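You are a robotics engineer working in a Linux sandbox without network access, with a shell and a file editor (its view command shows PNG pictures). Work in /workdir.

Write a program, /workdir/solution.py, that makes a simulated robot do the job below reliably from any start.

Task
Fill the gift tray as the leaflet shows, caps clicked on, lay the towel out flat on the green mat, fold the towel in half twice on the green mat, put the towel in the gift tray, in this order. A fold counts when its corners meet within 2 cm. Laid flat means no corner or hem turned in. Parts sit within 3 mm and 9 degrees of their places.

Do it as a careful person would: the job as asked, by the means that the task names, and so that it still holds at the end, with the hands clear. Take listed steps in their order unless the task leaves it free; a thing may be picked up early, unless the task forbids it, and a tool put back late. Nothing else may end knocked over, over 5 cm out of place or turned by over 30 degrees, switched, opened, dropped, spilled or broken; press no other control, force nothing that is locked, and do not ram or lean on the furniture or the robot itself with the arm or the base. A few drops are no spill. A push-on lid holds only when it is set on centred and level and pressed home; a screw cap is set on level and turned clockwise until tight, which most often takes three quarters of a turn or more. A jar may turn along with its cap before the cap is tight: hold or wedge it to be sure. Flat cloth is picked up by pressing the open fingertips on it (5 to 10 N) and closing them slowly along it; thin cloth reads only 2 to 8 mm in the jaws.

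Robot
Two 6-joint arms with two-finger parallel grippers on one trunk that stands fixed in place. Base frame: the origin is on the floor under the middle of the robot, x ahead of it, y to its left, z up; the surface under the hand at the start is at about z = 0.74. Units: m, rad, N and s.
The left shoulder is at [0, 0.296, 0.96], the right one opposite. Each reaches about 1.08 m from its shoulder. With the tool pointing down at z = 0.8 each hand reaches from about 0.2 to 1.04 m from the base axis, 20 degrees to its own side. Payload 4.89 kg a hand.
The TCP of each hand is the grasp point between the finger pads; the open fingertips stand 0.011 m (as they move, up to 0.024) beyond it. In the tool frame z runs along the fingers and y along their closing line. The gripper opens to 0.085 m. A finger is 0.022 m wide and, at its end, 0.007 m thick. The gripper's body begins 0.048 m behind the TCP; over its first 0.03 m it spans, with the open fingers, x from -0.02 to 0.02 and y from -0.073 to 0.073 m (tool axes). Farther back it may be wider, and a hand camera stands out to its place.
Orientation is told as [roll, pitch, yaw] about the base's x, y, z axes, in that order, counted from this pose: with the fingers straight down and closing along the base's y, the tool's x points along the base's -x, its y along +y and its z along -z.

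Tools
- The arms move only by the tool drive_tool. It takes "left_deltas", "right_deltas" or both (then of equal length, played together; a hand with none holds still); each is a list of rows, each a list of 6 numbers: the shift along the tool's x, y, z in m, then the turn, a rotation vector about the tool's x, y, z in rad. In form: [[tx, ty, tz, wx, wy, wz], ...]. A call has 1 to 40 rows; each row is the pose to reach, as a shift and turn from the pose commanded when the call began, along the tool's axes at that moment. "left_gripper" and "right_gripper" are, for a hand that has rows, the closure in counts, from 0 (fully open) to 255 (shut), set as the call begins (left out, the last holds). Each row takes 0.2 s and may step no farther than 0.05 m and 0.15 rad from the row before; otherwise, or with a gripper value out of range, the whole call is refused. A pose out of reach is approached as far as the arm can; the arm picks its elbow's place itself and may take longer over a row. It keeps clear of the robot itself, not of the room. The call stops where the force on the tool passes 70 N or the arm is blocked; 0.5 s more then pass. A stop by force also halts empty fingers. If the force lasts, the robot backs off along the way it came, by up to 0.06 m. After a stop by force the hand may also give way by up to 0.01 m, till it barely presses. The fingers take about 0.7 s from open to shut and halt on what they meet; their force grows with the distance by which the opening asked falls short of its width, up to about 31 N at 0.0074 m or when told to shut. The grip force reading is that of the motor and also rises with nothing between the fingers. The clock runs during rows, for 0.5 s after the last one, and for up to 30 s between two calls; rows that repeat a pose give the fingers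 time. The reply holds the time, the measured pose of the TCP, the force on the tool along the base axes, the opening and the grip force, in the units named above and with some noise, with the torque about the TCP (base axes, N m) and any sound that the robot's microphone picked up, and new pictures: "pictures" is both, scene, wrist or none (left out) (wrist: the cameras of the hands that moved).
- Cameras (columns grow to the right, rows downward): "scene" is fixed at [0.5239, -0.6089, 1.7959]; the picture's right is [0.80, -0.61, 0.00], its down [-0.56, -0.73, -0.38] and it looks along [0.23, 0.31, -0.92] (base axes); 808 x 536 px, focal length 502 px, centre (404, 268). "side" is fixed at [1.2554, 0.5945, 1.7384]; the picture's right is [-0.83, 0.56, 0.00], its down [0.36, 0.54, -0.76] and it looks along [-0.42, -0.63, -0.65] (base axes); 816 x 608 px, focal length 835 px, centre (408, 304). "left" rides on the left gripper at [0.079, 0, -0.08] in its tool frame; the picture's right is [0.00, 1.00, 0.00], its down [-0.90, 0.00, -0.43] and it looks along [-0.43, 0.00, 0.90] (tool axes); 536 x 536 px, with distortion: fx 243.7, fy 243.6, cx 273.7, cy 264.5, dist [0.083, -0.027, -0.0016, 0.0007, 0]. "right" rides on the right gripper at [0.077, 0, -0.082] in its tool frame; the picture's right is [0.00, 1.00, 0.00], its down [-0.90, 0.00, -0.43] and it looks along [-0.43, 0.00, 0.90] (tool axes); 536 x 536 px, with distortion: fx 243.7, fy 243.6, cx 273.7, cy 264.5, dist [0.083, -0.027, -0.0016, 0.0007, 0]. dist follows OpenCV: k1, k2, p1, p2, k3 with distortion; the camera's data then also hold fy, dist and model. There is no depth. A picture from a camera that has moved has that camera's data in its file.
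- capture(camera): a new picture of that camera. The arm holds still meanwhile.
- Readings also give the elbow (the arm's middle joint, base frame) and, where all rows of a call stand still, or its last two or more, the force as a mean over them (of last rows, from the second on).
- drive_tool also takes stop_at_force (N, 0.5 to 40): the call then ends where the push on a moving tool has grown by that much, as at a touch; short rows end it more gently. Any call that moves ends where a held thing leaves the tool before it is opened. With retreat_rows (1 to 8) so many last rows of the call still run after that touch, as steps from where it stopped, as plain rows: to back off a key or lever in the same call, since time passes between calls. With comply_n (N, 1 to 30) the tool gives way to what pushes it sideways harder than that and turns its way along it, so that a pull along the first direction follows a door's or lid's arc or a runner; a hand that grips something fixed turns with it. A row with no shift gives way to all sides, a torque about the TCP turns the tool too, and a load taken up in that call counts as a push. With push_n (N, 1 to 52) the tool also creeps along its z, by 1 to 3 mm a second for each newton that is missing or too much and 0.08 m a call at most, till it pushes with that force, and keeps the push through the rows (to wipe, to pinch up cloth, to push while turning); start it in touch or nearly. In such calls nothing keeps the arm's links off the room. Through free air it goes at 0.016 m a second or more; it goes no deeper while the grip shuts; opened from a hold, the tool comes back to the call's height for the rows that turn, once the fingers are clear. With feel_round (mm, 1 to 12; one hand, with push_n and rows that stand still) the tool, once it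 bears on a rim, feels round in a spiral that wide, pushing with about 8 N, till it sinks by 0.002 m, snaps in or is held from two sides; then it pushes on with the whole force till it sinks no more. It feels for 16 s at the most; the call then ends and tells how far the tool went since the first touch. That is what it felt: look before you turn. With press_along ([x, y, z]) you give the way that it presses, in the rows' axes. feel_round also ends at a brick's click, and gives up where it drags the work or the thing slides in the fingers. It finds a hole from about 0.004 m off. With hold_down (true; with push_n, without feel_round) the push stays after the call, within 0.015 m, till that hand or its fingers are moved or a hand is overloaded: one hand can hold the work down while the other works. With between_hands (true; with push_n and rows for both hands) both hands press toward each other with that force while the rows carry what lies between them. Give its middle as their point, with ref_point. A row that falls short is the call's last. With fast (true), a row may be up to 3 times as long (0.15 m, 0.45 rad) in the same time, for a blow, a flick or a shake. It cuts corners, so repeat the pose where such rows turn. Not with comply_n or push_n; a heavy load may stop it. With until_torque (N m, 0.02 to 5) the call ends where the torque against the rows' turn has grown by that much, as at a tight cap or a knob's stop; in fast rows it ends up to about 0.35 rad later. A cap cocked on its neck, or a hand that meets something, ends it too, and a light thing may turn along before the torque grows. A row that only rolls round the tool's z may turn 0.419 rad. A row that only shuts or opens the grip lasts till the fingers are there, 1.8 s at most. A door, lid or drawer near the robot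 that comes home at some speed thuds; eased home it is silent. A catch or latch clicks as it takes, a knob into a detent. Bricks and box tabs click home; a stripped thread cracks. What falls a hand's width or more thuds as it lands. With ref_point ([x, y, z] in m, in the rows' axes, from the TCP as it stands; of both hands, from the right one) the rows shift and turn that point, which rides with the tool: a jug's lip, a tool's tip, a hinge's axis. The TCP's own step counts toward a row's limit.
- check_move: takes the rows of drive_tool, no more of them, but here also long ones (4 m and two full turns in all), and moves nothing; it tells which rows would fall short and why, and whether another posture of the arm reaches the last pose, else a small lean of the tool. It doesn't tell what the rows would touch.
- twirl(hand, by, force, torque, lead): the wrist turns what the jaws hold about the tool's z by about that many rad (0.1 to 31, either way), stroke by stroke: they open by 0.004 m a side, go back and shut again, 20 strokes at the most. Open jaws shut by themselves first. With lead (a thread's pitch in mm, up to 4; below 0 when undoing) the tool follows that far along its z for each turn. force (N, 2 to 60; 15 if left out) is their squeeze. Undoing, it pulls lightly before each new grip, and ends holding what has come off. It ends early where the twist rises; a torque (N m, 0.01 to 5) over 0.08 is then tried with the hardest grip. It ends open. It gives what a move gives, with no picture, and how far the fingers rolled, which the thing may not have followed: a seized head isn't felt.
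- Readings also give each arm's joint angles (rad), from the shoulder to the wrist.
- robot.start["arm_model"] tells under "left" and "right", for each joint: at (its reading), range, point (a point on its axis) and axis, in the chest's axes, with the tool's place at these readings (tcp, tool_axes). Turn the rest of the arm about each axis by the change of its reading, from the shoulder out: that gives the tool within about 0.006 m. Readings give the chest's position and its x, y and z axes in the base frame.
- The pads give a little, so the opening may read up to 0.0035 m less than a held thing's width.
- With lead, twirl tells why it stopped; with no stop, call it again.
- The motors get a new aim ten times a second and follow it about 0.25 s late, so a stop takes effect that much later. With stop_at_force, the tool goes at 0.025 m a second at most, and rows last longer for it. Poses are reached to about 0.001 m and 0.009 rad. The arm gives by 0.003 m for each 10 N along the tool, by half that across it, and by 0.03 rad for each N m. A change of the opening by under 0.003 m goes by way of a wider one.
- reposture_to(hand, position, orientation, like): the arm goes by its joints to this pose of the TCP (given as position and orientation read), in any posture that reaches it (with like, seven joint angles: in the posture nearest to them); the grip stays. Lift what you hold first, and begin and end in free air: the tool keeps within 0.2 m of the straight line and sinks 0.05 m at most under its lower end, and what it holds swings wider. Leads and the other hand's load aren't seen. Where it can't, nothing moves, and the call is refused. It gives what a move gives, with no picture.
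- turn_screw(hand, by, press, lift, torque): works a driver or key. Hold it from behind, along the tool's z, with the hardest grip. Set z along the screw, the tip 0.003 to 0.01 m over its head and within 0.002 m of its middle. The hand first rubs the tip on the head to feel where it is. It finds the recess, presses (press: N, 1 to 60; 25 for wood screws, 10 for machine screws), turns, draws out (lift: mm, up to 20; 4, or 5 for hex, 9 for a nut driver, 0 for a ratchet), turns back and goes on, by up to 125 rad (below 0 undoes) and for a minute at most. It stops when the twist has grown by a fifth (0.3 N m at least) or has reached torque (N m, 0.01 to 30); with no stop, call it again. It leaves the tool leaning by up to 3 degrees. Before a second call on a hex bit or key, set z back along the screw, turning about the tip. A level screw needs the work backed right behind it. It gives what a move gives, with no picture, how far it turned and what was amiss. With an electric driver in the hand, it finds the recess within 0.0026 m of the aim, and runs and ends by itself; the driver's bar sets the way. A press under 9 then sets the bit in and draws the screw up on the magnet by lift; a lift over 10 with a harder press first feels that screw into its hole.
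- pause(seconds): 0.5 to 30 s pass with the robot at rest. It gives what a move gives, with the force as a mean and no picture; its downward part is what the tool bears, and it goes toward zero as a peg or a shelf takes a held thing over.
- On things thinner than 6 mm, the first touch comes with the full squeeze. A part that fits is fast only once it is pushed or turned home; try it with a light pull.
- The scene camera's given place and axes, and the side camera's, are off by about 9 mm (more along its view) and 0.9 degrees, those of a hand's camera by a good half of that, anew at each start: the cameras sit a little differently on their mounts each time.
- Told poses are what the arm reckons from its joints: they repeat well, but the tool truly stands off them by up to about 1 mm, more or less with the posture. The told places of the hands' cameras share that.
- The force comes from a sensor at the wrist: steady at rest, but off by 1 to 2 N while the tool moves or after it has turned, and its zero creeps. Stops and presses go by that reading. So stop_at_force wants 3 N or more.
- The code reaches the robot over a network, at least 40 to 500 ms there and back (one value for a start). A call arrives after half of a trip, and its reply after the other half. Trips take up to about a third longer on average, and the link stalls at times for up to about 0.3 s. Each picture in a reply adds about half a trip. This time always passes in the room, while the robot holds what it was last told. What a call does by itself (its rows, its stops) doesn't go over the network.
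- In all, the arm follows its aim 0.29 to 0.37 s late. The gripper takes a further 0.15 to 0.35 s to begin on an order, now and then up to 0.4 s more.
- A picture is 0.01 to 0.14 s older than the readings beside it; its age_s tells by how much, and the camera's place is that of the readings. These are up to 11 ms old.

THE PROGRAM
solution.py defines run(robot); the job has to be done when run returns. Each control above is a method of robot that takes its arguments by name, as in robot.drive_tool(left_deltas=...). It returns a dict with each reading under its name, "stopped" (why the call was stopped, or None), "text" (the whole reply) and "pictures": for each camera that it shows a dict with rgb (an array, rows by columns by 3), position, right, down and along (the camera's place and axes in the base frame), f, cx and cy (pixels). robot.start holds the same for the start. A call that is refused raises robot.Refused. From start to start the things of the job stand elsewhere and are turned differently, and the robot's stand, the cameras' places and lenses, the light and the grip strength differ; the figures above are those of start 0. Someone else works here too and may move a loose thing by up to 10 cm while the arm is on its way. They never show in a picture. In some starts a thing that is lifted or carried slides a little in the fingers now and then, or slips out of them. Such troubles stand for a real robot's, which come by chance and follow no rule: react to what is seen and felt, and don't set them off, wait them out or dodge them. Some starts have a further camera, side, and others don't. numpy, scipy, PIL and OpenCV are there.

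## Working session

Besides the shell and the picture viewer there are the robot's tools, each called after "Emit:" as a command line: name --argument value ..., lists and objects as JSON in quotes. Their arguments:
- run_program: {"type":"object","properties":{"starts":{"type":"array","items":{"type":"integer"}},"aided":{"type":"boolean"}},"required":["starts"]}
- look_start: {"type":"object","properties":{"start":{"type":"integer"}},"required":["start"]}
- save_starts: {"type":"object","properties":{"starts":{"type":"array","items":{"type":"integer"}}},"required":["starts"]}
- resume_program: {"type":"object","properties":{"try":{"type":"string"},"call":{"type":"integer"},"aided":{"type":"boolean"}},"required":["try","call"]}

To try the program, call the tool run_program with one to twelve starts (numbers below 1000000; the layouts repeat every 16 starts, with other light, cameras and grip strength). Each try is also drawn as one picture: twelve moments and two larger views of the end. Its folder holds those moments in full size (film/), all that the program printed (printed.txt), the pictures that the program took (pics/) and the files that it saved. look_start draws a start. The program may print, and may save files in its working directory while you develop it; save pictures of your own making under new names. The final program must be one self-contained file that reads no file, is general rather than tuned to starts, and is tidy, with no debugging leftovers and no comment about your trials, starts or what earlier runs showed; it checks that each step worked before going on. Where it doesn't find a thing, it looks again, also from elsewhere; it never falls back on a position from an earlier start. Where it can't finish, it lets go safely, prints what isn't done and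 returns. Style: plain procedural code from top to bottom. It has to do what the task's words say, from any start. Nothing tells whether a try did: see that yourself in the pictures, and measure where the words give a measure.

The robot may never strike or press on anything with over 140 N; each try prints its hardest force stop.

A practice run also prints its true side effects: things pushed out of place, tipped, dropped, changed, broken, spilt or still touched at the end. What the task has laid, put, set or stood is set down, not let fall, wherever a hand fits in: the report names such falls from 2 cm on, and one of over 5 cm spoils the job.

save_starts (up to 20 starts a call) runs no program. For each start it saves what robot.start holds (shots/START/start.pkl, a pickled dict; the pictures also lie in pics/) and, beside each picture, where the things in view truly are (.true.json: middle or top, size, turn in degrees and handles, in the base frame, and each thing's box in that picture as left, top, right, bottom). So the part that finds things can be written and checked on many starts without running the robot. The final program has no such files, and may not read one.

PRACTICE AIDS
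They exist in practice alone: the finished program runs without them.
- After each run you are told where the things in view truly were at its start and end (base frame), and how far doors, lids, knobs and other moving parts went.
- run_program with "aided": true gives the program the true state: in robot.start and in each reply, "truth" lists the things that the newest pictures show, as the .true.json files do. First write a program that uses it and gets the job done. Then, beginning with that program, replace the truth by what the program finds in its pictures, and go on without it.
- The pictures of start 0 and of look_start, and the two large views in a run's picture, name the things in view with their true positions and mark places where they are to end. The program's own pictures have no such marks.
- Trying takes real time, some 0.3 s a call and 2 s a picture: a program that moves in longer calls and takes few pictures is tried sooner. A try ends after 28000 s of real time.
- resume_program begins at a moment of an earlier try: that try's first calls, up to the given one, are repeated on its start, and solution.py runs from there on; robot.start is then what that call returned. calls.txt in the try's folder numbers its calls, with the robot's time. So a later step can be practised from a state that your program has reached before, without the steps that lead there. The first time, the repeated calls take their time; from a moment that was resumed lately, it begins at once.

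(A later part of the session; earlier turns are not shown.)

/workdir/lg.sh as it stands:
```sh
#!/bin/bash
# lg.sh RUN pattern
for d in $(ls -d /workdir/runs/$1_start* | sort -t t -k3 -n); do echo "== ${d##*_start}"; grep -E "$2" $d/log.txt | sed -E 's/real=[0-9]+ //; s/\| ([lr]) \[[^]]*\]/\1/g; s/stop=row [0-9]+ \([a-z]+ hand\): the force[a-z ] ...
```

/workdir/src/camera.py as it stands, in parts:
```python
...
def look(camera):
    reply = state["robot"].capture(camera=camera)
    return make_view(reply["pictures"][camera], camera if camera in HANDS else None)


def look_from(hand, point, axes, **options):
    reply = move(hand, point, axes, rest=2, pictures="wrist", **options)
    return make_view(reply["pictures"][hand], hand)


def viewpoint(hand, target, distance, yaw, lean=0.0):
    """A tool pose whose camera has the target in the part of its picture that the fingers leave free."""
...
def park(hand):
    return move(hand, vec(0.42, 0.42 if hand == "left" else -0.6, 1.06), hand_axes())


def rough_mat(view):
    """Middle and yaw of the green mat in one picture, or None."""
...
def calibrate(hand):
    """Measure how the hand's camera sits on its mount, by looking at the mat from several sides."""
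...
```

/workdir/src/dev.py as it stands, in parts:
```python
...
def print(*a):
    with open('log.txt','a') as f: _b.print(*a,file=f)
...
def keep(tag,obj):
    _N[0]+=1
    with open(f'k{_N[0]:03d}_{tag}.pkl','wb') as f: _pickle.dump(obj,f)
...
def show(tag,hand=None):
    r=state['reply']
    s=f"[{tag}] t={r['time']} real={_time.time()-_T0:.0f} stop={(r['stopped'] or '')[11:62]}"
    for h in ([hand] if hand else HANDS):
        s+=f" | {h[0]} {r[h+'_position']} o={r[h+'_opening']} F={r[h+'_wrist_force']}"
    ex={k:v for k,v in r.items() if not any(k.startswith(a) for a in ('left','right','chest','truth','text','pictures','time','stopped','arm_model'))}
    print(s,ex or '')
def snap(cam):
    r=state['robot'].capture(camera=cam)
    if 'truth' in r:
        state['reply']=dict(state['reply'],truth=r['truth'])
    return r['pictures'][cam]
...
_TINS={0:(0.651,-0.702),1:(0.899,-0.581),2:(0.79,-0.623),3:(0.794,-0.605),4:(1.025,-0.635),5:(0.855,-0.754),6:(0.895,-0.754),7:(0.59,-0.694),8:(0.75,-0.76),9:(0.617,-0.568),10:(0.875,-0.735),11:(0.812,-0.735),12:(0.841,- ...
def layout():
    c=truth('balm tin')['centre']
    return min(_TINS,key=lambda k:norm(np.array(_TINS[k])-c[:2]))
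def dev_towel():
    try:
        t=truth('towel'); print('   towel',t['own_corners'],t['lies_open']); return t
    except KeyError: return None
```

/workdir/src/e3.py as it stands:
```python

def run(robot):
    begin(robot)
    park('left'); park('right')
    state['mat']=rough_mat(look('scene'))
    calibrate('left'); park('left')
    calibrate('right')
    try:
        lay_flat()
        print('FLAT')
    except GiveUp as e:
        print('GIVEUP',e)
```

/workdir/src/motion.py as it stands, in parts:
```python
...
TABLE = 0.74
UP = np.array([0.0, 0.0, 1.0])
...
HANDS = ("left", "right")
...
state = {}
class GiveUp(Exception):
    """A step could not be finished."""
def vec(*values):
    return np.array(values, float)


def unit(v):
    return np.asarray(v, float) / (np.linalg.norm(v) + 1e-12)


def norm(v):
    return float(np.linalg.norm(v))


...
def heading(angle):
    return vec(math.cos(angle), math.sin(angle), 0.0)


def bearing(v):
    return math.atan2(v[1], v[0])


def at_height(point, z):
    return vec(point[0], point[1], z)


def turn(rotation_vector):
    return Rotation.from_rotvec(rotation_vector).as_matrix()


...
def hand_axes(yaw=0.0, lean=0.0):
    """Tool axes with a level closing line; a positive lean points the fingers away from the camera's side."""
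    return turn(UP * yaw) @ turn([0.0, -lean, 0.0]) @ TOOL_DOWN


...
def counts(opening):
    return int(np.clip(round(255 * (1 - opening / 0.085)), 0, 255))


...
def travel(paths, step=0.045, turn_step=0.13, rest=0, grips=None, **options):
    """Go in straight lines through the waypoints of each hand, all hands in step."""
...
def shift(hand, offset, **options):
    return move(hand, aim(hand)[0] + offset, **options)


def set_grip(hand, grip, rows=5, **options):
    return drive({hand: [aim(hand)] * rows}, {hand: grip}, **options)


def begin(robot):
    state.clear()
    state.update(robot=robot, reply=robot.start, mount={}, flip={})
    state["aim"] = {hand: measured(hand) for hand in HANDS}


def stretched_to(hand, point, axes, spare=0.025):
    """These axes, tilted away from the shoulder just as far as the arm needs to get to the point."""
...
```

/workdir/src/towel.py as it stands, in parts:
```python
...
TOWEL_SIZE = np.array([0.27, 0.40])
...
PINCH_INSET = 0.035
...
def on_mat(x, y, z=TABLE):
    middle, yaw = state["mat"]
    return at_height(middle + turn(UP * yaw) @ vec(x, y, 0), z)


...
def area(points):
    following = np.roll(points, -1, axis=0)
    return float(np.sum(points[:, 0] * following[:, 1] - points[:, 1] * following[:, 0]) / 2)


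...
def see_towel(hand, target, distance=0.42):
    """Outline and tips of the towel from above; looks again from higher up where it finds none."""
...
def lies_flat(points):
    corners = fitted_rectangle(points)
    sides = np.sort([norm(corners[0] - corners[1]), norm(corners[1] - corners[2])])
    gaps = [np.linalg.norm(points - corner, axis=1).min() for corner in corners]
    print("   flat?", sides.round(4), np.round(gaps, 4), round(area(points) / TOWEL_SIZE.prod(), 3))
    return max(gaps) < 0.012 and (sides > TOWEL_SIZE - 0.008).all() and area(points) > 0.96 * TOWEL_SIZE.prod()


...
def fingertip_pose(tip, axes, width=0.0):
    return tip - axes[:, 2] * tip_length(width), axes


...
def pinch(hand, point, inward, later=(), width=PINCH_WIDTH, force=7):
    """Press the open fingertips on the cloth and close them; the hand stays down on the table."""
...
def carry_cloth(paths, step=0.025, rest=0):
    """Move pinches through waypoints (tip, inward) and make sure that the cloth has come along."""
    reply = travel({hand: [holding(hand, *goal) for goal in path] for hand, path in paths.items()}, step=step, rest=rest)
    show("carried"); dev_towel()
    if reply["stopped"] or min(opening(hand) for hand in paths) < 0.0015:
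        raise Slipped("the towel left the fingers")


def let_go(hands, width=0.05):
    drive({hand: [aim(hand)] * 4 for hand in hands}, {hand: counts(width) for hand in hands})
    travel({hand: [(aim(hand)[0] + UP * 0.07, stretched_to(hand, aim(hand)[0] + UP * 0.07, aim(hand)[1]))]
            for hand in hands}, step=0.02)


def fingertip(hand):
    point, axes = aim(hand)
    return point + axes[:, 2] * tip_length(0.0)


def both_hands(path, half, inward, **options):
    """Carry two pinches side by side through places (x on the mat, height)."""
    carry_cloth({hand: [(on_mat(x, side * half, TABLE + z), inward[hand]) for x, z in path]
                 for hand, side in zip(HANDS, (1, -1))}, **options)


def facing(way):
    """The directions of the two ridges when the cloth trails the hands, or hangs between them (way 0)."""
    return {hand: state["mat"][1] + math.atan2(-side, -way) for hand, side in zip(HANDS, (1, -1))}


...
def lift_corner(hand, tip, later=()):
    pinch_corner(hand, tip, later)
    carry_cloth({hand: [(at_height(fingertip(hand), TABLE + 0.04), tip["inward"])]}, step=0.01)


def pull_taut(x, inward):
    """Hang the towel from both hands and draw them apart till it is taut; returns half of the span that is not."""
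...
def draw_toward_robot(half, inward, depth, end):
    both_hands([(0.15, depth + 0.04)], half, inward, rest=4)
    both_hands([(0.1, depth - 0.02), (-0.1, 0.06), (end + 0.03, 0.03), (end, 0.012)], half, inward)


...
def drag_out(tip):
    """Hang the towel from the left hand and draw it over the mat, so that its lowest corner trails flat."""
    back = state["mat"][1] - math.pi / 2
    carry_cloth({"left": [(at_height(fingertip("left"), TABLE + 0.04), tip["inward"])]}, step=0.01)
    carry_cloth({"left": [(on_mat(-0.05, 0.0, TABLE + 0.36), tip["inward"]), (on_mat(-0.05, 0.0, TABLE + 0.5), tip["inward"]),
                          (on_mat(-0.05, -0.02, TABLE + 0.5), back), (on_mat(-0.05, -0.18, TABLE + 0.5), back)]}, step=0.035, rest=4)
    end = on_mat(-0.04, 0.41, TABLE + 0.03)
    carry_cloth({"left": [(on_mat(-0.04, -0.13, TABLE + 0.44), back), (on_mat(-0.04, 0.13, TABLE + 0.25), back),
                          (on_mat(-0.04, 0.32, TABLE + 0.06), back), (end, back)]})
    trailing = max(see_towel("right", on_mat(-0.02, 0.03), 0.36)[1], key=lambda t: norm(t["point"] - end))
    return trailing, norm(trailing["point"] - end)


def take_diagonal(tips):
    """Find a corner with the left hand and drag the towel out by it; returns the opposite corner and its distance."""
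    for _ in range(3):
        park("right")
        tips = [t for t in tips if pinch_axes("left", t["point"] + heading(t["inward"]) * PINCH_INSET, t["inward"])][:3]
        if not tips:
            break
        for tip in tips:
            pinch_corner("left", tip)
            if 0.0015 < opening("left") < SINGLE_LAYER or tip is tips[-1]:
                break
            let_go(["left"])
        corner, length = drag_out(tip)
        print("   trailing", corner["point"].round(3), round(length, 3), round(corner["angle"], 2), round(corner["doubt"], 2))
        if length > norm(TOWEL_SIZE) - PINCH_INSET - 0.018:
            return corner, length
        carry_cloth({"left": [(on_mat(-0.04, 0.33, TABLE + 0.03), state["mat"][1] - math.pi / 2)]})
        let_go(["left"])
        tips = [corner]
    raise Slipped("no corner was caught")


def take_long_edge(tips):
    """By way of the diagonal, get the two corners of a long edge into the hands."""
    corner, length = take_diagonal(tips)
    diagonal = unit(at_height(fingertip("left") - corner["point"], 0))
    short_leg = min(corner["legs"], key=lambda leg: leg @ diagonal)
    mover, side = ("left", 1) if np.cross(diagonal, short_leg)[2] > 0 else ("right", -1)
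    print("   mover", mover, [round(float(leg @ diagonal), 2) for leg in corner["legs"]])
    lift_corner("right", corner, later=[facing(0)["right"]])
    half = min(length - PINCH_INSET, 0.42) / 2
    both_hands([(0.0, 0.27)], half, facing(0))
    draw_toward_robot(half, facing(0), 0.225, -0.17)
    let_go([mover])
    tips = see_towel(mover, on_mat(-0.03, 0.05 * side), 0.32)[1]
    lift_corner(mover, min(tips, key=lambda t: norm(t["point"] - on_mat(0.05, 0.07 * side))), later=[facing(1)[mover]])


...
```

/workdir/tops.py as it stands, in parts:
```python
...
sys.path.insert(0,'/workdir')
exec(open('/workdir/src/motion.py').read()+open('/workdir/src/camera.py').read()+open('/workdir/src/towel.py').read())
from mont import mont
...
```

View /workdir/v/b.png

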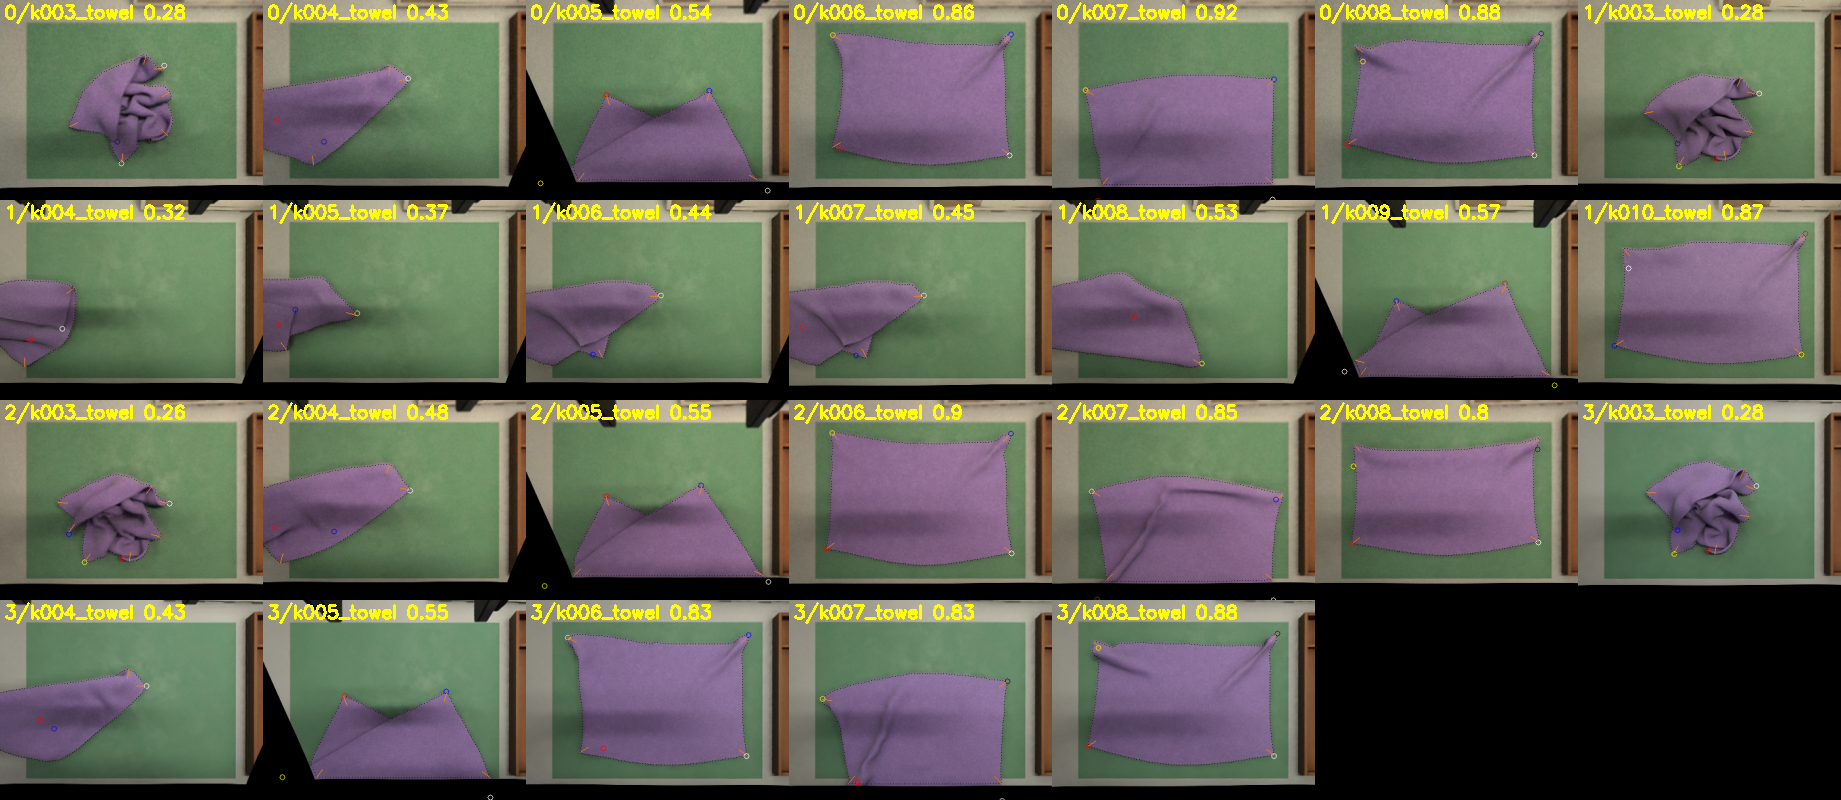

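View /workdir/v/a.png

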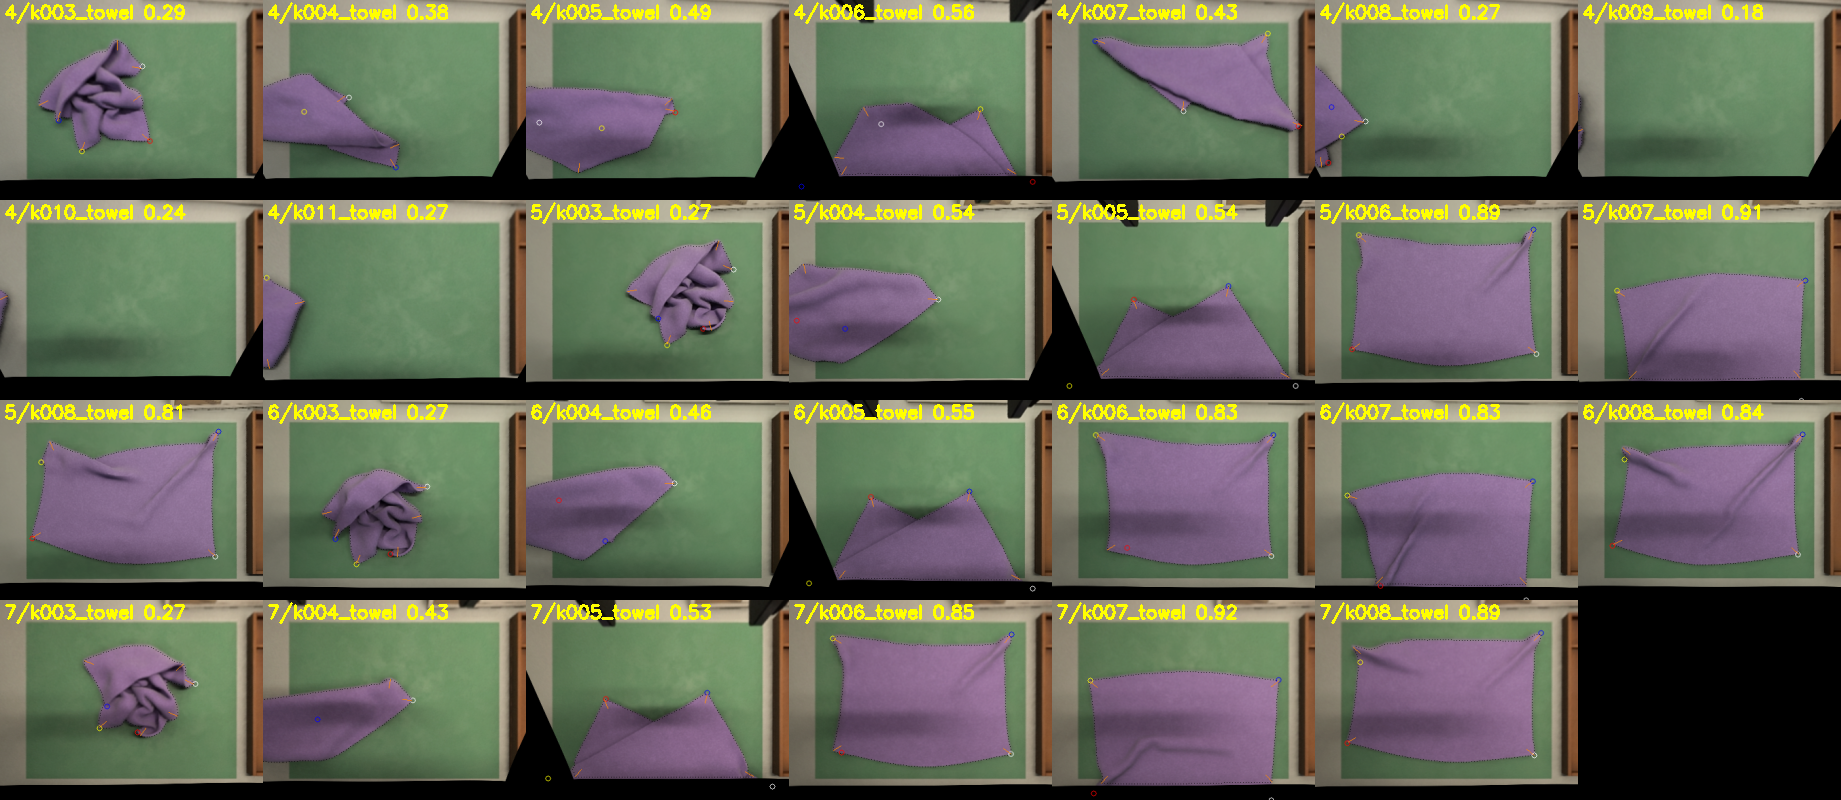

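```bash
cd /workdir; ./lg.sh 011 "pinched|trailing" 70 | sed -n '/== 1/,/== 2/p;/== 4/,/== 5/p'; sed -n '/flat? \[0.1981/,$p' runs/011_start4/log.txt | sed -E 's/real=[0-9]+ //; s/ F=\[[^]]*\]//g; s/\| r.*//' | cut -c1-150 | head -12
```

```text
== 1
[pinched] t=83.2 l o=0.006 F=[0.4, 1.4, 7.3] 
   trailing [0.802 0.037 0.743] 0.292 1.88 0.8
[pinched] t=128.0 l o=0.0081 F=[-1.0, -0.7, 8.0] 
   trailing [ 0.742 -0.003  0.743] 0.324 1.15 1.19
[pinched] t=177.5 l o=0.0075 F=[0.5, 0.4, 8.0] 
   trailing [ 0.784 -0.094  0.743] 0.418 1.46 0.64
[pinched] t=232.8 l o=0.0088 F=[-2.5, 0.2, 8.6] 
[pinched] t=248.3 l o=0.0096 F=[0.4, -1.2, 7.4] 
[pinched] t=261.9 l o=0.0036 F=[-2.0, 0.6, 7.5] 
   trailing [ 0.631 -0.128  0.743] 0.461 1.46 0.57
[pinched] t=296.1 r o=0.0065 F=[-0.6, 0.2, 7.7] 
[pinched] t=329.6 r o=0.0047 F=[-1.4, 1.7, 7.0] 
== 2
== 4
[pinched] t=81.1 l o=0.0049 F=[0.4, -0.2, 6.5] 
   trailing [ 0.676 -0.04   0.743] 0.425 1.52 0.54
[pinched] t=126.2 l o=0.0066 F=[0.2, -0.4, 7.7] 
   trailing [ 0.8   -0.076  0.743] 0.448 1.7 1.3
[pinched] t=159.7 r o=0.0105 F=[-1.8, 1.6, 7.0] 
[pinched] t=192.4 r o=0.0046 F=[-1.2, 4.4, 5.8] 
[pinched] t=237.6 l o=0.0084 F=[-0.8, -0.9, 7.9] 
   trailing [0.776 0.145 0.743] 0.229 1.48 0.27
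[pinched] t=280.8 l o=0.0112 F=[0.4, 1.1, 7.4] 
   trailing [0.707 0.262 0.743] 0.136 1.05 2.02
[pinched] t=327.7 l o=0.0119 F=[-0.1, -0.5, 7.1] 
   trailing [0.833 0.236 0.743] 0.147 1.71 0.68
== 5
   flat? [0.1981 0.4803] [0.0746 0.0966 0.011  0.1071] 0.439
[pinched] t=237.6 stop= | l [0.8367, -0.04, 0.7731] o=0.0084 
[carried] t=240.2 stop= | l [0.8352, -0.0393, 0.799] o=0.0077 
   towel [[0.739, -0.253, 0.747], [0.95, -0.211, 0.745], [0.87, 0.149, 0.744], [0.797, -0.036, 0.746]] 0.39
[carried] t=248.0 stop= | l [0.7584, -0.2079, 1.2496] o=0.0066 
   towel [[0.741, -0.228, 0.994], [0.706, -0.278, 1.05], [0.828, -0.218, 1.059], [0.792, -0.265, 1.042]] 0.13
[carried] t=255.1 stop= | l [0.7836, 0.3724, 0.7906] o=0.0063 
   towel [[0.688, 0.212, 0.758], [0.745, 0.194, 0.743], [0.81, 0.216, 0.743], [0.777, 0.141, 0.743]] 0.27
   towel [[0.688, 0.212, 0.759], [0.745, 0.194, 0.743], [0.81, 0.216, 0.743], [0.777, 0.141, 0.743]] 0.27
   trailing [0.776 0.145 0.743] 0.229 1.48 0.27
[carried] t=261.5 stop= | l [0.7837, 0.2921, 0.7902] o=0.0063 
   towel [[0.684, 0.148, 0.756], [0.747, 0.129, 0.743], [0.82, 0.164, 0.743], [0.784, 0.079, 0.743]] 0.27
```

```bash
cd /workdir
python3 - <<'E'
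s=open('src/towel.py').read()
s=s.replace('''    end = on_mat(-0.04, 0.41, TABLE + 0.03)
    carry_cloth({"left": [(on_mat(-0.04, -0.13, TABLE + 0.44), back), (on_mat(-0.04, 0.13, TABLE + 0.25), back),
                          (on_mat(-0.04, 0.32, TABLE + 0.06), back), (end, back)]})
    trailing = max(see_towel("right", on_mat(-0.02, 0.03), 0.36)[1]''','''    end = on_mat(-0.04, 0.32, TABLE + 0.03)
    carry_cloth({"left": [(on_mat(-0.04, -0.13, TABLE + 0.44), back), (on_mat(-0.04, 0.12, TABLE + 0.25), back), (end, back)]})
    trailing = max(see_towel("right", on_mat(-0.02, -0.03), 0.36)[1]''')
s=s.replace('''        carry_cloth({"left": [(on_mat(-0.04, 0.33, TABLE + 0.03), state["mat"][1] - math.pi / 2)]})
''','')
s=s[:s.index("def take_long_edge")]
s+='''def open_out(tips):
    """By way of the diagonal, get a long edge into the hands and draw the towel out by it."""
    corner, length = take_diagonal(tips)
    diagonal = unit(at_height(fingertip("left") - corner["point"], 0))
    short_leg = min(corner["legs"], key=lambda leg: leg @ diagonal)
    mover, side = ("right", -1) if np.cross(diagonal, short_leg)[2] > 0 else ("left", 1)
    print("   mover", mover, [round(float(leg @ diagonal), 2) for leg in corner["legs"]])
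    lift_corner("right", corner, later=[facing(0)["right"]])
    half = min(length - PINCH_INSET + 0.015, 0.43) / 2
    both_hands([(-0.1, 0.27), (-0.22, 0.27)], half, facing(0), rest=3)
    both_hands([(-0.18, 0.21), (0.02, 0.06), (0.11, 0.012)], half, facing(0))
    let_go([mover])
    tips = see_towel(mover, on_mat(-0.03, 0.05 * side), 0.32)[1]
    lift_corner(mover, min(tips, key=lambda t: norm(t["point"] - on_mat(-0.11, 0.07 * side))), later=[facing(-1)[mover]])
    draw_toward_robot(pull_taut(0.0, facing(-1)), facing(-1), 0.25, -0.2)
    let_go(HANDS)


def towel_corners(tips):
    """Far left, near left, near right and far right corner."""
    return [max(tips, key=lambda t: t["point"] @ heading(state["mat"][1] + angle))["point"]
            for angle in np.radians([45, 135, 225, 315])]


def pinch_hem(hand, corner, along, inward, width, side_inset=0.016):
    """Pinch a ridge that runs along a hem, beside one of its corners."""
    point = corner + along * side_inset + inward * (width / 2 + 0.007)
    pinch(hand, point, bearing(along), width=width)
    carry_cloth({hand: [(at_height(point, TABLE + 0.02), bearing(along))]}, step=0.01)


def lift_far_edge(tips, width):
    corners = towel_corners(tips)
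    along = unit(corners[0] - corners[3])
    for hand, k, side in (("right", 3, 1), ("left", 0, -1)):
        pinch_hem(hand, corners[k], along * side, np.cross(UP, along), width)
    return norm(fingertip("left") - fingertip("right")) / 2


def smooth_away(hands, width):
    """Open the fingers while they bear on the cloth, which spreads the ridge between them out again."""
    for hand in hands:
        shift(hand, -UP * 0.02, step=0.004, stop_at_force=4)
        set_grip(hand, counts(width), rows=4, push_n=6)
        show("smoothed", hand)
    let_go(hands, width)


def lay_flat():
    V = layout()
    width = (0.055, 0.045)[V // 2 % 2]
    for attempt in range(3):
        park("left")
        points, tips = see_towel("right", on_mat(0, 0))
        try:
            open_out(tips)
            park("left")
            points, tips = see_towel("right", on_mat(-0.05, 0))
            if area(points) < 0.6 * TOWEL_SIZE.prod():
                continue
            half = lift_far_edge(tips, width)
            if V % 2:
                both_hands([(-0.1, 0.29), (-0.29, 0.29), (-0.29, 0.07), (-0.2, 0.05), (0.06, 0.03), (0.105, 0.01)], half, facing(0))
            else:
                both_hands([(0.06, 0.03), (0.105, 0.01)], half, facing(0))
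            smooth_away(HANDS, width + 0.005)
            park("left")
            points, tips = see_towel("right", on_mat(0, 0))
            lies_flat(points)
            return points, tips, width
        except Slipped as trouble:
            print("SLIP", trouble)
        let_go(HANDS)
    raise GiveUp("the towel does not lie flat")


def fold_over(starts, ends, ridges, tilt, width):
    """Carry pinches in an arch from their places to the opposite hem and let the flap down on it."""
    paths = {}
    for hand, start in starts.items():
        leg = at_height(ends[hand] - start, 0)
        paths[hand] = []
        for s in np.linspace(0.1, 1.0, 10):
            tip = at_height(start + leg * s, TABLE + 0.02 + 0.3 * norm(leg) * math.sin(math.pi * s ** 0.8))
            axes = turn(np.cross(UP, unit(leg)) * tilt * s) @ hand_axes(ridges[hand] + state["flip"][hand])
            paths[hand].append(fingertip_pose(tip, stretched_to(hand, tip + UP * 0.024, axes)))
    travel(paths, step=0.02, rest=1)
    show("folded"); dev_towel()
    let_go(list(starts), width)


def fold_twice(tips, width):
    V = layout()
    tilt = (0.7, 0.0)[V // 4 % 2]
    corners = towel_corners(tips)
    lift_far_edge(tips, width)
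    starts = {hand: fingertip(hand) for hand in HANDS}
    along = unit(corners[1] - corners[2])
    inward = np.cross(along, UP)
    ends = {"left": corners[1] - along * 0.016 + inward * 0.01, "right": corners[2] + along * 0.016 + inward * 0.01}
    fold_over(starts, ends, facing(0), tilt, 0.04)
    park("left")
    points, tips = see_towel("right", on_mat(-0.05, 0))
    park("right")
    corners = towel_corners(tips)
    along = unit(corners[0] - corners[1])
    pinch_hem("left", corners[1], along, np.cross(along, UP), width, 0.06)
    end = corners[2] + unit(corners[3] - corners[2]) * 0.06 + np.cross(UP, along) * 0.01
    fold_over({"left": fingertip("left")}, {"left": end}, {"left": bearing(along)}, tilt * 0.5, 0.04)
    park("left")
    return see_towel("right", on_mat(-0.05, -0.1), 0.3)


def put_in_tray(tips, goal):
    corners = towel_corners(tips)
    along = unit(corners[0] - corners[1])
    point = (corners[0] + corners[1]) / 2 + np.cross(along, UP) * 0.04
    yaw = bearing(along)
    pinch("right", point, yaw, later=[yaw + math.pi / 2], width=0.07)
    carry_cloth({"right": [(at_height(point, TABLE + 0.04), yaw), (at_height(point + np.cross(along, UP) * 0.1, TABLE + 0.24), yaw)]})
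    yaw += math.pi / 2
    carry_cloth({"right": [(goal + vec(0.1, 0, 0.23), yaw)]}, rest=4)
    carry_cloth({"right": [(goal + vec(0.08, 0, 0.16), yaw), (goal + vec(-0.04, 0, 0.04), yaw), (goal + vec(-0.08, 0, 0.02), yaw)]})
    let_go(["right"], 0.06)
    view = look_from("right", *viewpoint("right", goal, 0.3, 0.0))
    keep("towel", (view, dev_towel(), goal, None))
'''
open('src/towel.py','w').write(s)
open('src/e3.py','w').write('''
def run(robot):
    begin(robot)
    park('left'); park('right')
    state['mat']=rough_mat(look('scene'))
    snap('scene'); layout()
    calibrate('left'); park('left')
    calibrate('right')
    try:
        points,tips,width=lay_flat()
        print('FLAT')
        points,tips=fold_twice(tips,width)
        put_in_tray(tips,on_mat(0.01-0.032,-0.355,0.746))
    except (GiveUp,Slipped) as e:
        print('GIVEUP',e)
''')
d=open('src/dev.py').read()
d=d.replace("def layout():\n","def layout():\n    if 'layout' not in state: state['layout']=_layout()\n    return state['layout']\ndef _layout():\n")
open('src/dev.py','w').write(d)
E
./build.sh motion.py camera.py towel.py dev.py e3.py
```

```text
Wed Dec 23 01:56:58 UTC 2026
```

Emit:
run_program --starts '[0,1,2,3,4,5,6,7]' --aided true

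```text
start 0: the program ran to its end; ended at 338 s after 116 calls; force stops 0; side effects: none; picture: runs/012_start0/film.png
truly, at the start (base frame, m): cork insert middle [0.847, -0.646, 0.767], turned 107.0 degrees; mist bottle middle [0.756, -0.546, 0.791], turned 159.0 degrees; balm tin middle [0.651, -0.702, 0.756], turned 46.0 degrees; gift case middle [1.01, -0.596, 0.749], turned -92.0 degrees; gift card middle [0.654, -0.639, 0.777], turned -176.0 degrees; mist cap middle [0.584, -0.561, 0.751], turned -78.0 degrees; balm lid middle [0.684, -0.562, 0.757], turned 59.0 degrees; towel middle [0.761, -0.026, 0.76], its own corners [[0.688, -0.082, 0.77], [0.635, -0.018, 0.743], [0.684, -0.01, 0.757], [0.85, -0.112, 0.75]], 28% lying open; green mat top [0.775, -0.04, 0.74], turned 90.0 degrees; gift tray top [0.753, -0.395, 0.746], turned -90.0 degrees; gift tray middle [0.785, -0.395, 0.752], turned -90.0 degrees; gift board middle [0.799, -0.595, 0.75], turned -176.0 degrees
truly, at the end (base frame, m): cork insert middle [0.847, -0.646, 0.767], turned 107.0 degrees; mist bottle middle [0.756, -0.546, 0.791], turned 159.0 degrees; balm tin middle [0.651, -0.702, 0.756], turned 46.0 degrees; gift case middle [1.01, -0.596, 0.749], turned -92.0 degrees; gift card middle [0.654, -0.639, 0.777], turned -176.0 degrees; mist cap middle [0.584, -0.561, 0.751], turned -78.0 degrees; balm lid middle [0.684, -0.562, 0.757], turned 59.0 degrees; towel middle [0.737, -0.416, 0.77], its own corners [[0.78, -0.458, 0.805], [0.821, -0.438, 0.796], [0.837, -0.41, 0.786], [0.749, -0.394, 0.749]], 19% lying open; green mat top [0.775, -0.04, 0.74], turned 90.0 degrees; gift tray top [0.749, -0.395, 0.746], turned -90.0 degrees; gift tray middle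 [0.781, -0.395, 0.752], turned -90.0 degrees; gift board middle [0.799, -0.595, 0.75], turned -176.0 degrees; gift leaflet middle [1.079, -0.253, 0.873], turned -90.0 degrees

start 1: the program ran to its end; ended at 340 s after 117 calls; force stops 0; side effects: none; picture: runs/012_start1/film.png
truly, at the start (base frame, m): cork insert middle [0.854, -0.766, 0.764], turned 122.0 degrees; mist bottle middle [0.686, -0.744, 0.78], turned -60.0 degrees; balm tin middle [0.899, -0.581, 0.767], turned 97.0 degrees; gift case middle [0.995, -0.568, 0.749], turned -15.0 degrees; gift card middle [0.637, -0.685, 0.777], turned -180.0 degrees; mist cap middle [0.591, -0.591, 0.751], turned -101.0 degrees; balm lid middle [0.83, -0.616, 0.757], turned -142.0 degrees; towel middle [0.741, -0.078, 0.76], its own corners [[0.652, -0.103, 0.772], [0.629, -0.022, 0.743], [0.679, -0.021, 0.751], [0.788, -0.197, 0.755]], 28% lying open; green mat top [0.775, -0.09, 0.74], turned 90.0 degrees; gift tray top [0.753, -0.445, 0.746], turned -90.0 degrees
truly, at the end (base frame, m): cork insert middle [0.854, -0.766, 0.764], turned 122.0 degrees; mist bottle middle [0.686, -0.744, 0.78], turned -60.0 degrees; balm tin middle [0.899, -0.581, 0.767], turned 97.0 degrees; gift case middle [0.995, -0.568, 0.749], turned -15.0 degrees; gift card middle [0.637, -0.685, 0.777], turned -180.0 degrees; mist cap middle [0.591, -0.591, 0.751], turned -101.0 degrees; balm lid middle [0.83, -0.616, 0.757], turned -142.0 degrees; towel middle [0.721, -0.451, 0.772], its own corners [[0.803, -0.526, 0.776], [0.813, -0.436, 0.753], [0.804, -0.465, 0.75], [0.778, -0.482, 0.748]], 20% lying open; green mat top [0.775, -0.09, 0.74], turned 90.0 degrees; gift tray top [0.741, -0.445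, 0.746], turned -90.0 degrees; gift tray middle [0.773, -0.445, 0.752], turned -90.0 degrees; gift board middle [0.785, -0.65, 0.75], turned -180.0 degrees; gift leaflet middle [1.07, -0.32, 0.873], turned -90.0 degrees

start 2: the program ran to its end; ended at 298 s after 110 calls; force stops 0; side effects: none; picture: runs/012_start2/film.png
truly, at the start (base frame, m): cork insert middle [0.85, -0.686, 0.767], turned -180.0 degrees; mist bottle middle [0.678, -0.644, 0.791], turned -76.0 degrees; balm tin middle [0.79, -0.623, 0.767], turned 26.0 degrees; gift case middle [0.97, -0.621, 0.755], turned 176.0 degrees; gift card middle [0.637, -0.685, 0.777], turned -180.0 degrees; mist cap middle [0.613, -0.74, 0.751], turned 151.0 degrees; balm lid middle [0.728, -0.783, 0.746], turned 163.0 degrees; towel middle [0.742, -0.054, 0.761], its own corners [[0.653, -0.069, 0.771], [0.639, 0.015, 0.743], [0.703, 0.036, 0.782], [0.768, -0.171, 0.752]], 26% lying open; green mat top [0.775, -0.09, 0.74], turned 90.0 degrees; gift tray top [0.753, -0.445, 0.746], turned -90.0 degrees; gift board middle [0.785, -0.65, 0.75], turned -180.0 degrees
truly, at the end (base frame, m): cork insert middle [0.85, -0.686, 0.767], turned -180.0 degrees; mist bottle middle [0.678, -0.644, 0.791], turned -76.0 degrees; balm tin middle [0.79, -0.623, 0.767], turned 26.0 degrees; gift case middle [0.97, -0.621, 0.755], turned 176.0 degrees; gift card middle [0.637, -0.685, 0.777], turned -180.0 degrees; mist cap middle [0.613, -0.74, 0.751], turned 151.0 degrees; balm lid middle [0.728, -0.783, 0.746], turned 163.0 degrees; towel middle [0.734, -0.433, 0.761], its own corners [[0.808, -0.493, 0.761], [0.83, -0.521, 0.749], [0.816, -0.5, 0.749], [0.833, -0.448, 0.749]],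 28% lying open; green mat top [0.775, -0.09, 0.74], turned 90.0 degrees; gift tray top [0.753, -0.445, 0.746], turned -90.0 degrees; gift tray middle [0.785, -0.445, 0.752], turned -90.0 degrees; gift board middle [0.785, -0.65, 0.75], turned -180.0 degrees; gift leaflet middle [1.087, -0.347, 0.873], turned -88.0 degrees

start 3: the program ran to its end; ended at 344 s after 117 calls; force stops 0; side effects: none; picture: runs/012_start3/film.png
truly, at the start (base frame, m): cork insert middle [0.807, -0.712, 0.767], turned -178.0 degrees; mist bottle middle [0.599, -0.689, 0.78], turned -178.0 degrees; balm tin middle [0.794, -0.605, 0.767], turned -1.0 degrees; gift case middle [0.953, -0.647, 0.76], turned 152.0 degrees; gift card middle [0.637, -0.685, 0.777], turned -180.0 degrees; mist cap middle [0.631, -0.764, 0.751], turned 67.0 degrees; balm lid middle [0.771, -0.827, 0.746], turned -163.0 degrees; towel middle [0.765, -0.078, 0.76], its own corners [[0.669, -0.087, 0.769], [0.657, -0.01, 0.743], [0.71, -0.02, 0.754], [0.807, -0.193, 0.744]], 28% lying open; gift tray top [0.753, -0.445, 0.746], turned -90.0 degrees
truly, at the end (base frame, m): cork insert middle [0.807, -0.712, 0.767], turned -178.0 degrees; mist bottle middle [0.599, -0.689, 0.78], turned -178.0 degrees; balm tin middle [0.794, -0.605, 0.767], turned -1.0 degrees; gift case middle [0.953, -0.647, 0.76], turned 152.0 degrees; gift card middle [0.637, -0.685, 0.777], turned -180.0 degrees; mist cap middle [0.631, -0.764, 0.751], turned 67.0 degrees; balm lid middle [0.771, -0.827, 0.746], turned -163.0 degrees; towel middle [0.731, -0.454, 0.766], its own corners [[0.79, -0.529, 0.794], [0.842, -0.491, 0.773], [0.814, -0.49, 0.769], [0.795, -0.494, 0.748]], 22% lying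 open; green mat top [0.775, -0.09, 0.74], turned 90.0 degrees; gift tray top [0.75, -0.444, 0.746], turned -90.0 degrees; gift tray middle [0.782, -0.444, 0.752], turned -90.0 degrees; gift board middle [0.785, -0.65, 0.75], turned -180.0 degrees; gift leaflet middle [1.089, -0.376, 0.873], turned -92.0 degrees

start 4: the program ran to its end; ended at 324 s after 111 calls; force stops 0; side effects: none; picture: runs/012_start4/film.png
truly, at the start (base frame, m): cork insert middle [0.773, -0.73, 0.756], turned -167.0 degrees; mist bottle middle [1.022, -0.528, 0.78], turned 139.0 degrees; balm tin middle [1.025, -0.635, 0.756], turned 166.0 degrees; gift case middle [0.95, -0.643, 0.76], turned 103.0 degrees; gift card middle [0.687, -0.635, 0.777], turned -180.0 degrees; mist cap middle [0.633, -0.587, 0.753], turned -98.0 degrees; balm lid middle [0.82, -0.616, 0.757], turned 121.0 degrees; towel middle [0.832, 0.036, 0.761], its own corners [[0.734, -0.079, 0.744], [0.711, 0.072, 0.743], [0.769, 0.104, 0.781], [0.9, -0.063, 0.743]], 29% lying open; green mat top [0.825, -0.04, 0.74], turned 90.0 degrees; gift tray top [0.803, -0.395, 0.746], turned -90.0 degrees
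truly, at the end (base frame, m): cork insert middle [0.773, -0.73, 0.756], turned -167.0 degrees; mist bottle middle [1.022, -0.528, 0.78], turned 139.0 degrees; balm tin middle [1.025, -0.635, 0.756], turned 166.0 degrees; gift case middle [0.95, -0.643, 0.76], turned 103.0 degrees; gift card middle [0.687, -0.635, 0.777], turned -180.0 degrees; mist cap middle [0.633, -0.587, 0.753], turned -98.0 degrees; balm lid middle [0.82, -0.616, 0.757], turned 121.0 degrees; towel middle [0.773, -0.396, 0.765], its own corners [[0.852, -0.466, 0.76], [0.868, -0.409, 0.757], [0.855, -0.396, 0.76], [0.856, -0.4, 0.749]], 22% lying open; green mat top [0.825, -0.04, 0.74], turned 90.0 degrees; gift tray top [0.798, -0.394, 0.746], turned -90.0 degrees; gift tray middle [0.83, -0.394, 0.752], turned -90.0 degrees; gift board middle [0.835, -0.6, 0.75], turned -180.0 degrees; gift leaflet middle [1.136, -0.277, 0.873], turned -93.0 degrees

start 5: the program ran to its end; ended at 310 s after 111 calls; force stops 0; side effects: none; picture: runs/012_start5/film.png
truly, at the start (base frame, m): cork insert middle [0.9, -0.686, 0.767], turned -180.0 degrees; mist bottle middle [0.725, -0.69, 0.791], turned -33.0 degrees; balm tin middle [0.855, -0.754, 0.756], turned 28.0 degrees; gift case middle [1.038, -0.652, 0.749], turned 125.0 degrees; gift card middle [0.687, -0.685, 0.777], turned -180.0 degrees; mist cap middle [0.772, -0.621, 0.762], turned -159.0 degrees; balm lid middle [0.833, -0.587, 0.757], turned 171.0 degrees; towel middle [0.845, -0.15, 0.761], its own corners [[0.759, -0.184, 0.771], [0.726, -0.11, 0.743], [0.779, -0.092, 0.772], [0.89, -0.255, 0.751]], 27% lying open; green mat top [0.825, -0.09, 0.74], turned 90.0 degrees; gift tray top [0.803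, -0.445, 0.746], turned -90.0 degrees
truly, at the end (base frame, m): cork insert middle [0.9, -0.686, 0.767], turned -180.0 degrees; mist bottle middle [0.725, -0.69, 0.791], turned -33.0 degrees; balm tin middle [0.855, -0.754, 0.756], turned 28.0 degrees; gift case middle [1.038, -0.652, 0.749], turned 125.0 degrees; gift card middle [0.687, -0.685, 0.777], turned -180.0 degrees; mist cap middle [0.772, -0.621, 0.762], turned -159.0 degrees; balm lid middle [0.833, -0.587, 0.757], turned 171.0 degrees; towel middle [0.782, -0.448, 0.769], its own corners [[0.842, -0.525, 0.766], [0.888, -0.489, 0.761], [0.845, -0.493, 0.752], [0.863, -0.467, 0.749]], 18% lying open; green mat top [0.825, -0.09, 0.74], turned 90.0 degrees; gift tray top [0.791, -0.444, 0.746], turned -90.0 degrees; gift tray middle [0.823, -0.444, 0.752], turned -90.0 degrees; gift board middle [0.835, -0.65, 0.75], turned -180.0 degrees; gift leaflet middle [1.127, -0.381, 0.873], turned -88.0 degrees

start 6: the program ran to its end; ended at 306 s after 110 calls; force stops 0; side effects: none; picture: runs/012_start6/film.png
truly, at the start (base frame, m): cork insert middle [0.85, -0.686, 0.767], turned -180.0 degrees; mist bottle middle [0.716, -0.767, 0.78], turned -76.0 degrees; balm tin middle [0.895, -0.754, 0.756], turned 126.0 degrees; gift case middle [0.643, -0.621, 0.76], turned -21.0 degrees; gift card middle [0.637, -0.685, 0.777], turned -180.0 degrees; mist cap middle [0.992, -0.598, 0.751], turned 141.0 degrees; balm lid middle [0.686, -0.719, 0.757], turned 84.0 degrees; towel middle [0.752, -0.051, 0.761], its own corners [[0.66, -0.083, 0.77], [0.633, -0.006, 0.743], [0.69, 0.033, 0.766], [0.804, -0.162, 0.752]], 27% lying open; gift tray top [0.753, -0.445, 0.746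], turned -90.0 degrees
truly, at the end (base frame, m): cork insert middle [0.85, -0.686, 0.767], turned -180.0 degrees; mist bottle middle [0.716, -0.767, 0.78], turned -76.0 degrees; balm tin middle [0.895, -0.754, 0.756], turned 126.0 degrees; gift case middle [0.643, -0.621, 0.76], turned -21.0 degrees; gift card middle [0.637, -0.685, 0.777], turned -180.0 degrees; mist cap middle [0.992, -0.598, 0.751], turned 141.0 degrees; balm lid middle [0.686, -0.719, 0.757], turned 84.0 degrees; towel middle [0.73, -0.444, 0.762], its own corners [[0.79, -0.5, 0.779], [0.805, -0.543, 0.767], [0.826, -0.522, 0.75], [0.803, -0.485, 0.748]], 27% lying open; green mat top [0.775, -0.09, 0.74], turned 90.0 degrees; gift tray top [0.749, -0.445, 0.746], turned -90.0 degrees; gift tray middle [0.781, -0.445, 0.752], turned -90.0 degrees; gift board middle [0.785, -0.65, 0.75], turned -180.0 degrees; gift leaflet middle [1.086, -0.272, 0.873], turned -91.0 degrees

start 7: the program ran to its end; ended at 327 s after 117 calls; force stops 0; side effects: none; picture: runs/012_start7/film.png
truly, at the start (base frame, m): cork insert middle [0.895, -0.677, 0.767], turned -1.0 degrees; mist bottle middle [0.594, -0.63, 0.78], turned -131.0 degrees; balm tin middle [0.59, -0.694, 0.756], turned -3.0 degrees; gift case middle [0.827, -0.753, 0.749], turned -89.0 degrees; gift card middle [0.637, -0.685, 0.777], turned -180.0 degrees; mist cap middle [0.924, -0.588, 0.762], turned -155.0 degrees; balm lid middle [0.754, -0.78, 0.746], turned 58.0 degrees; towel middle [0.804, -0.105, 0.76], its own corners [[0.706, -0.102, 0.77], [0.714, -0.018, 0.743], [0.761, -0.036, 0.752], [0.811, -0.228, 0.75]], 27% lying open; green mat top [0.775, -0.09, 0.74], turned 90.0 degrees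; gift tray top [0.753, -0.445, 0.746], turned -90.0 degrees
truly, at the end (base frame, m): cork insert middle [0.895, -0.677, 0.767], turned -1.0 degrees; mist bottle middle [0.594, -0.63, 0.78], turned -131.0 degrees; balm tin middle [0.59, -0.694, 0.756], turned -3.0 degrees; gift case middle [0.827, -0.753, 0.749], turned -89.0 degrees; gift card middle [0.637, -0.685, 0.777], turned -180.0 degrees; mist cap middle [0.924, -0.588, 0.762], turned -155.0 degrees; balm lid middle [0.754, -0.78, 0.746], turned 58.0 degrees; towel middle [0.729, -0.443, 0.772], its own corners [[0.792, -0.503, 0.761], [0.817, -0.469, 0.777], [0.829, -0.442, 0.749], [0.798, -0.498, 0.749]], 17% lying open; green mat top [0.775, -0.09, 0.74], turned 90.0 degrees; gift tray top [0.741, -0.445, 0.746], turned -90.0 degrees; gift tray middle [0.773, -0.445, 0.752], turned -90.0 degrees; gift board middle [0.785, -0.65, 0.75], turned -180.0 degrees; gift leaflet middle [1.079, -0.369, 0.873], turned -88.0 degrees
```

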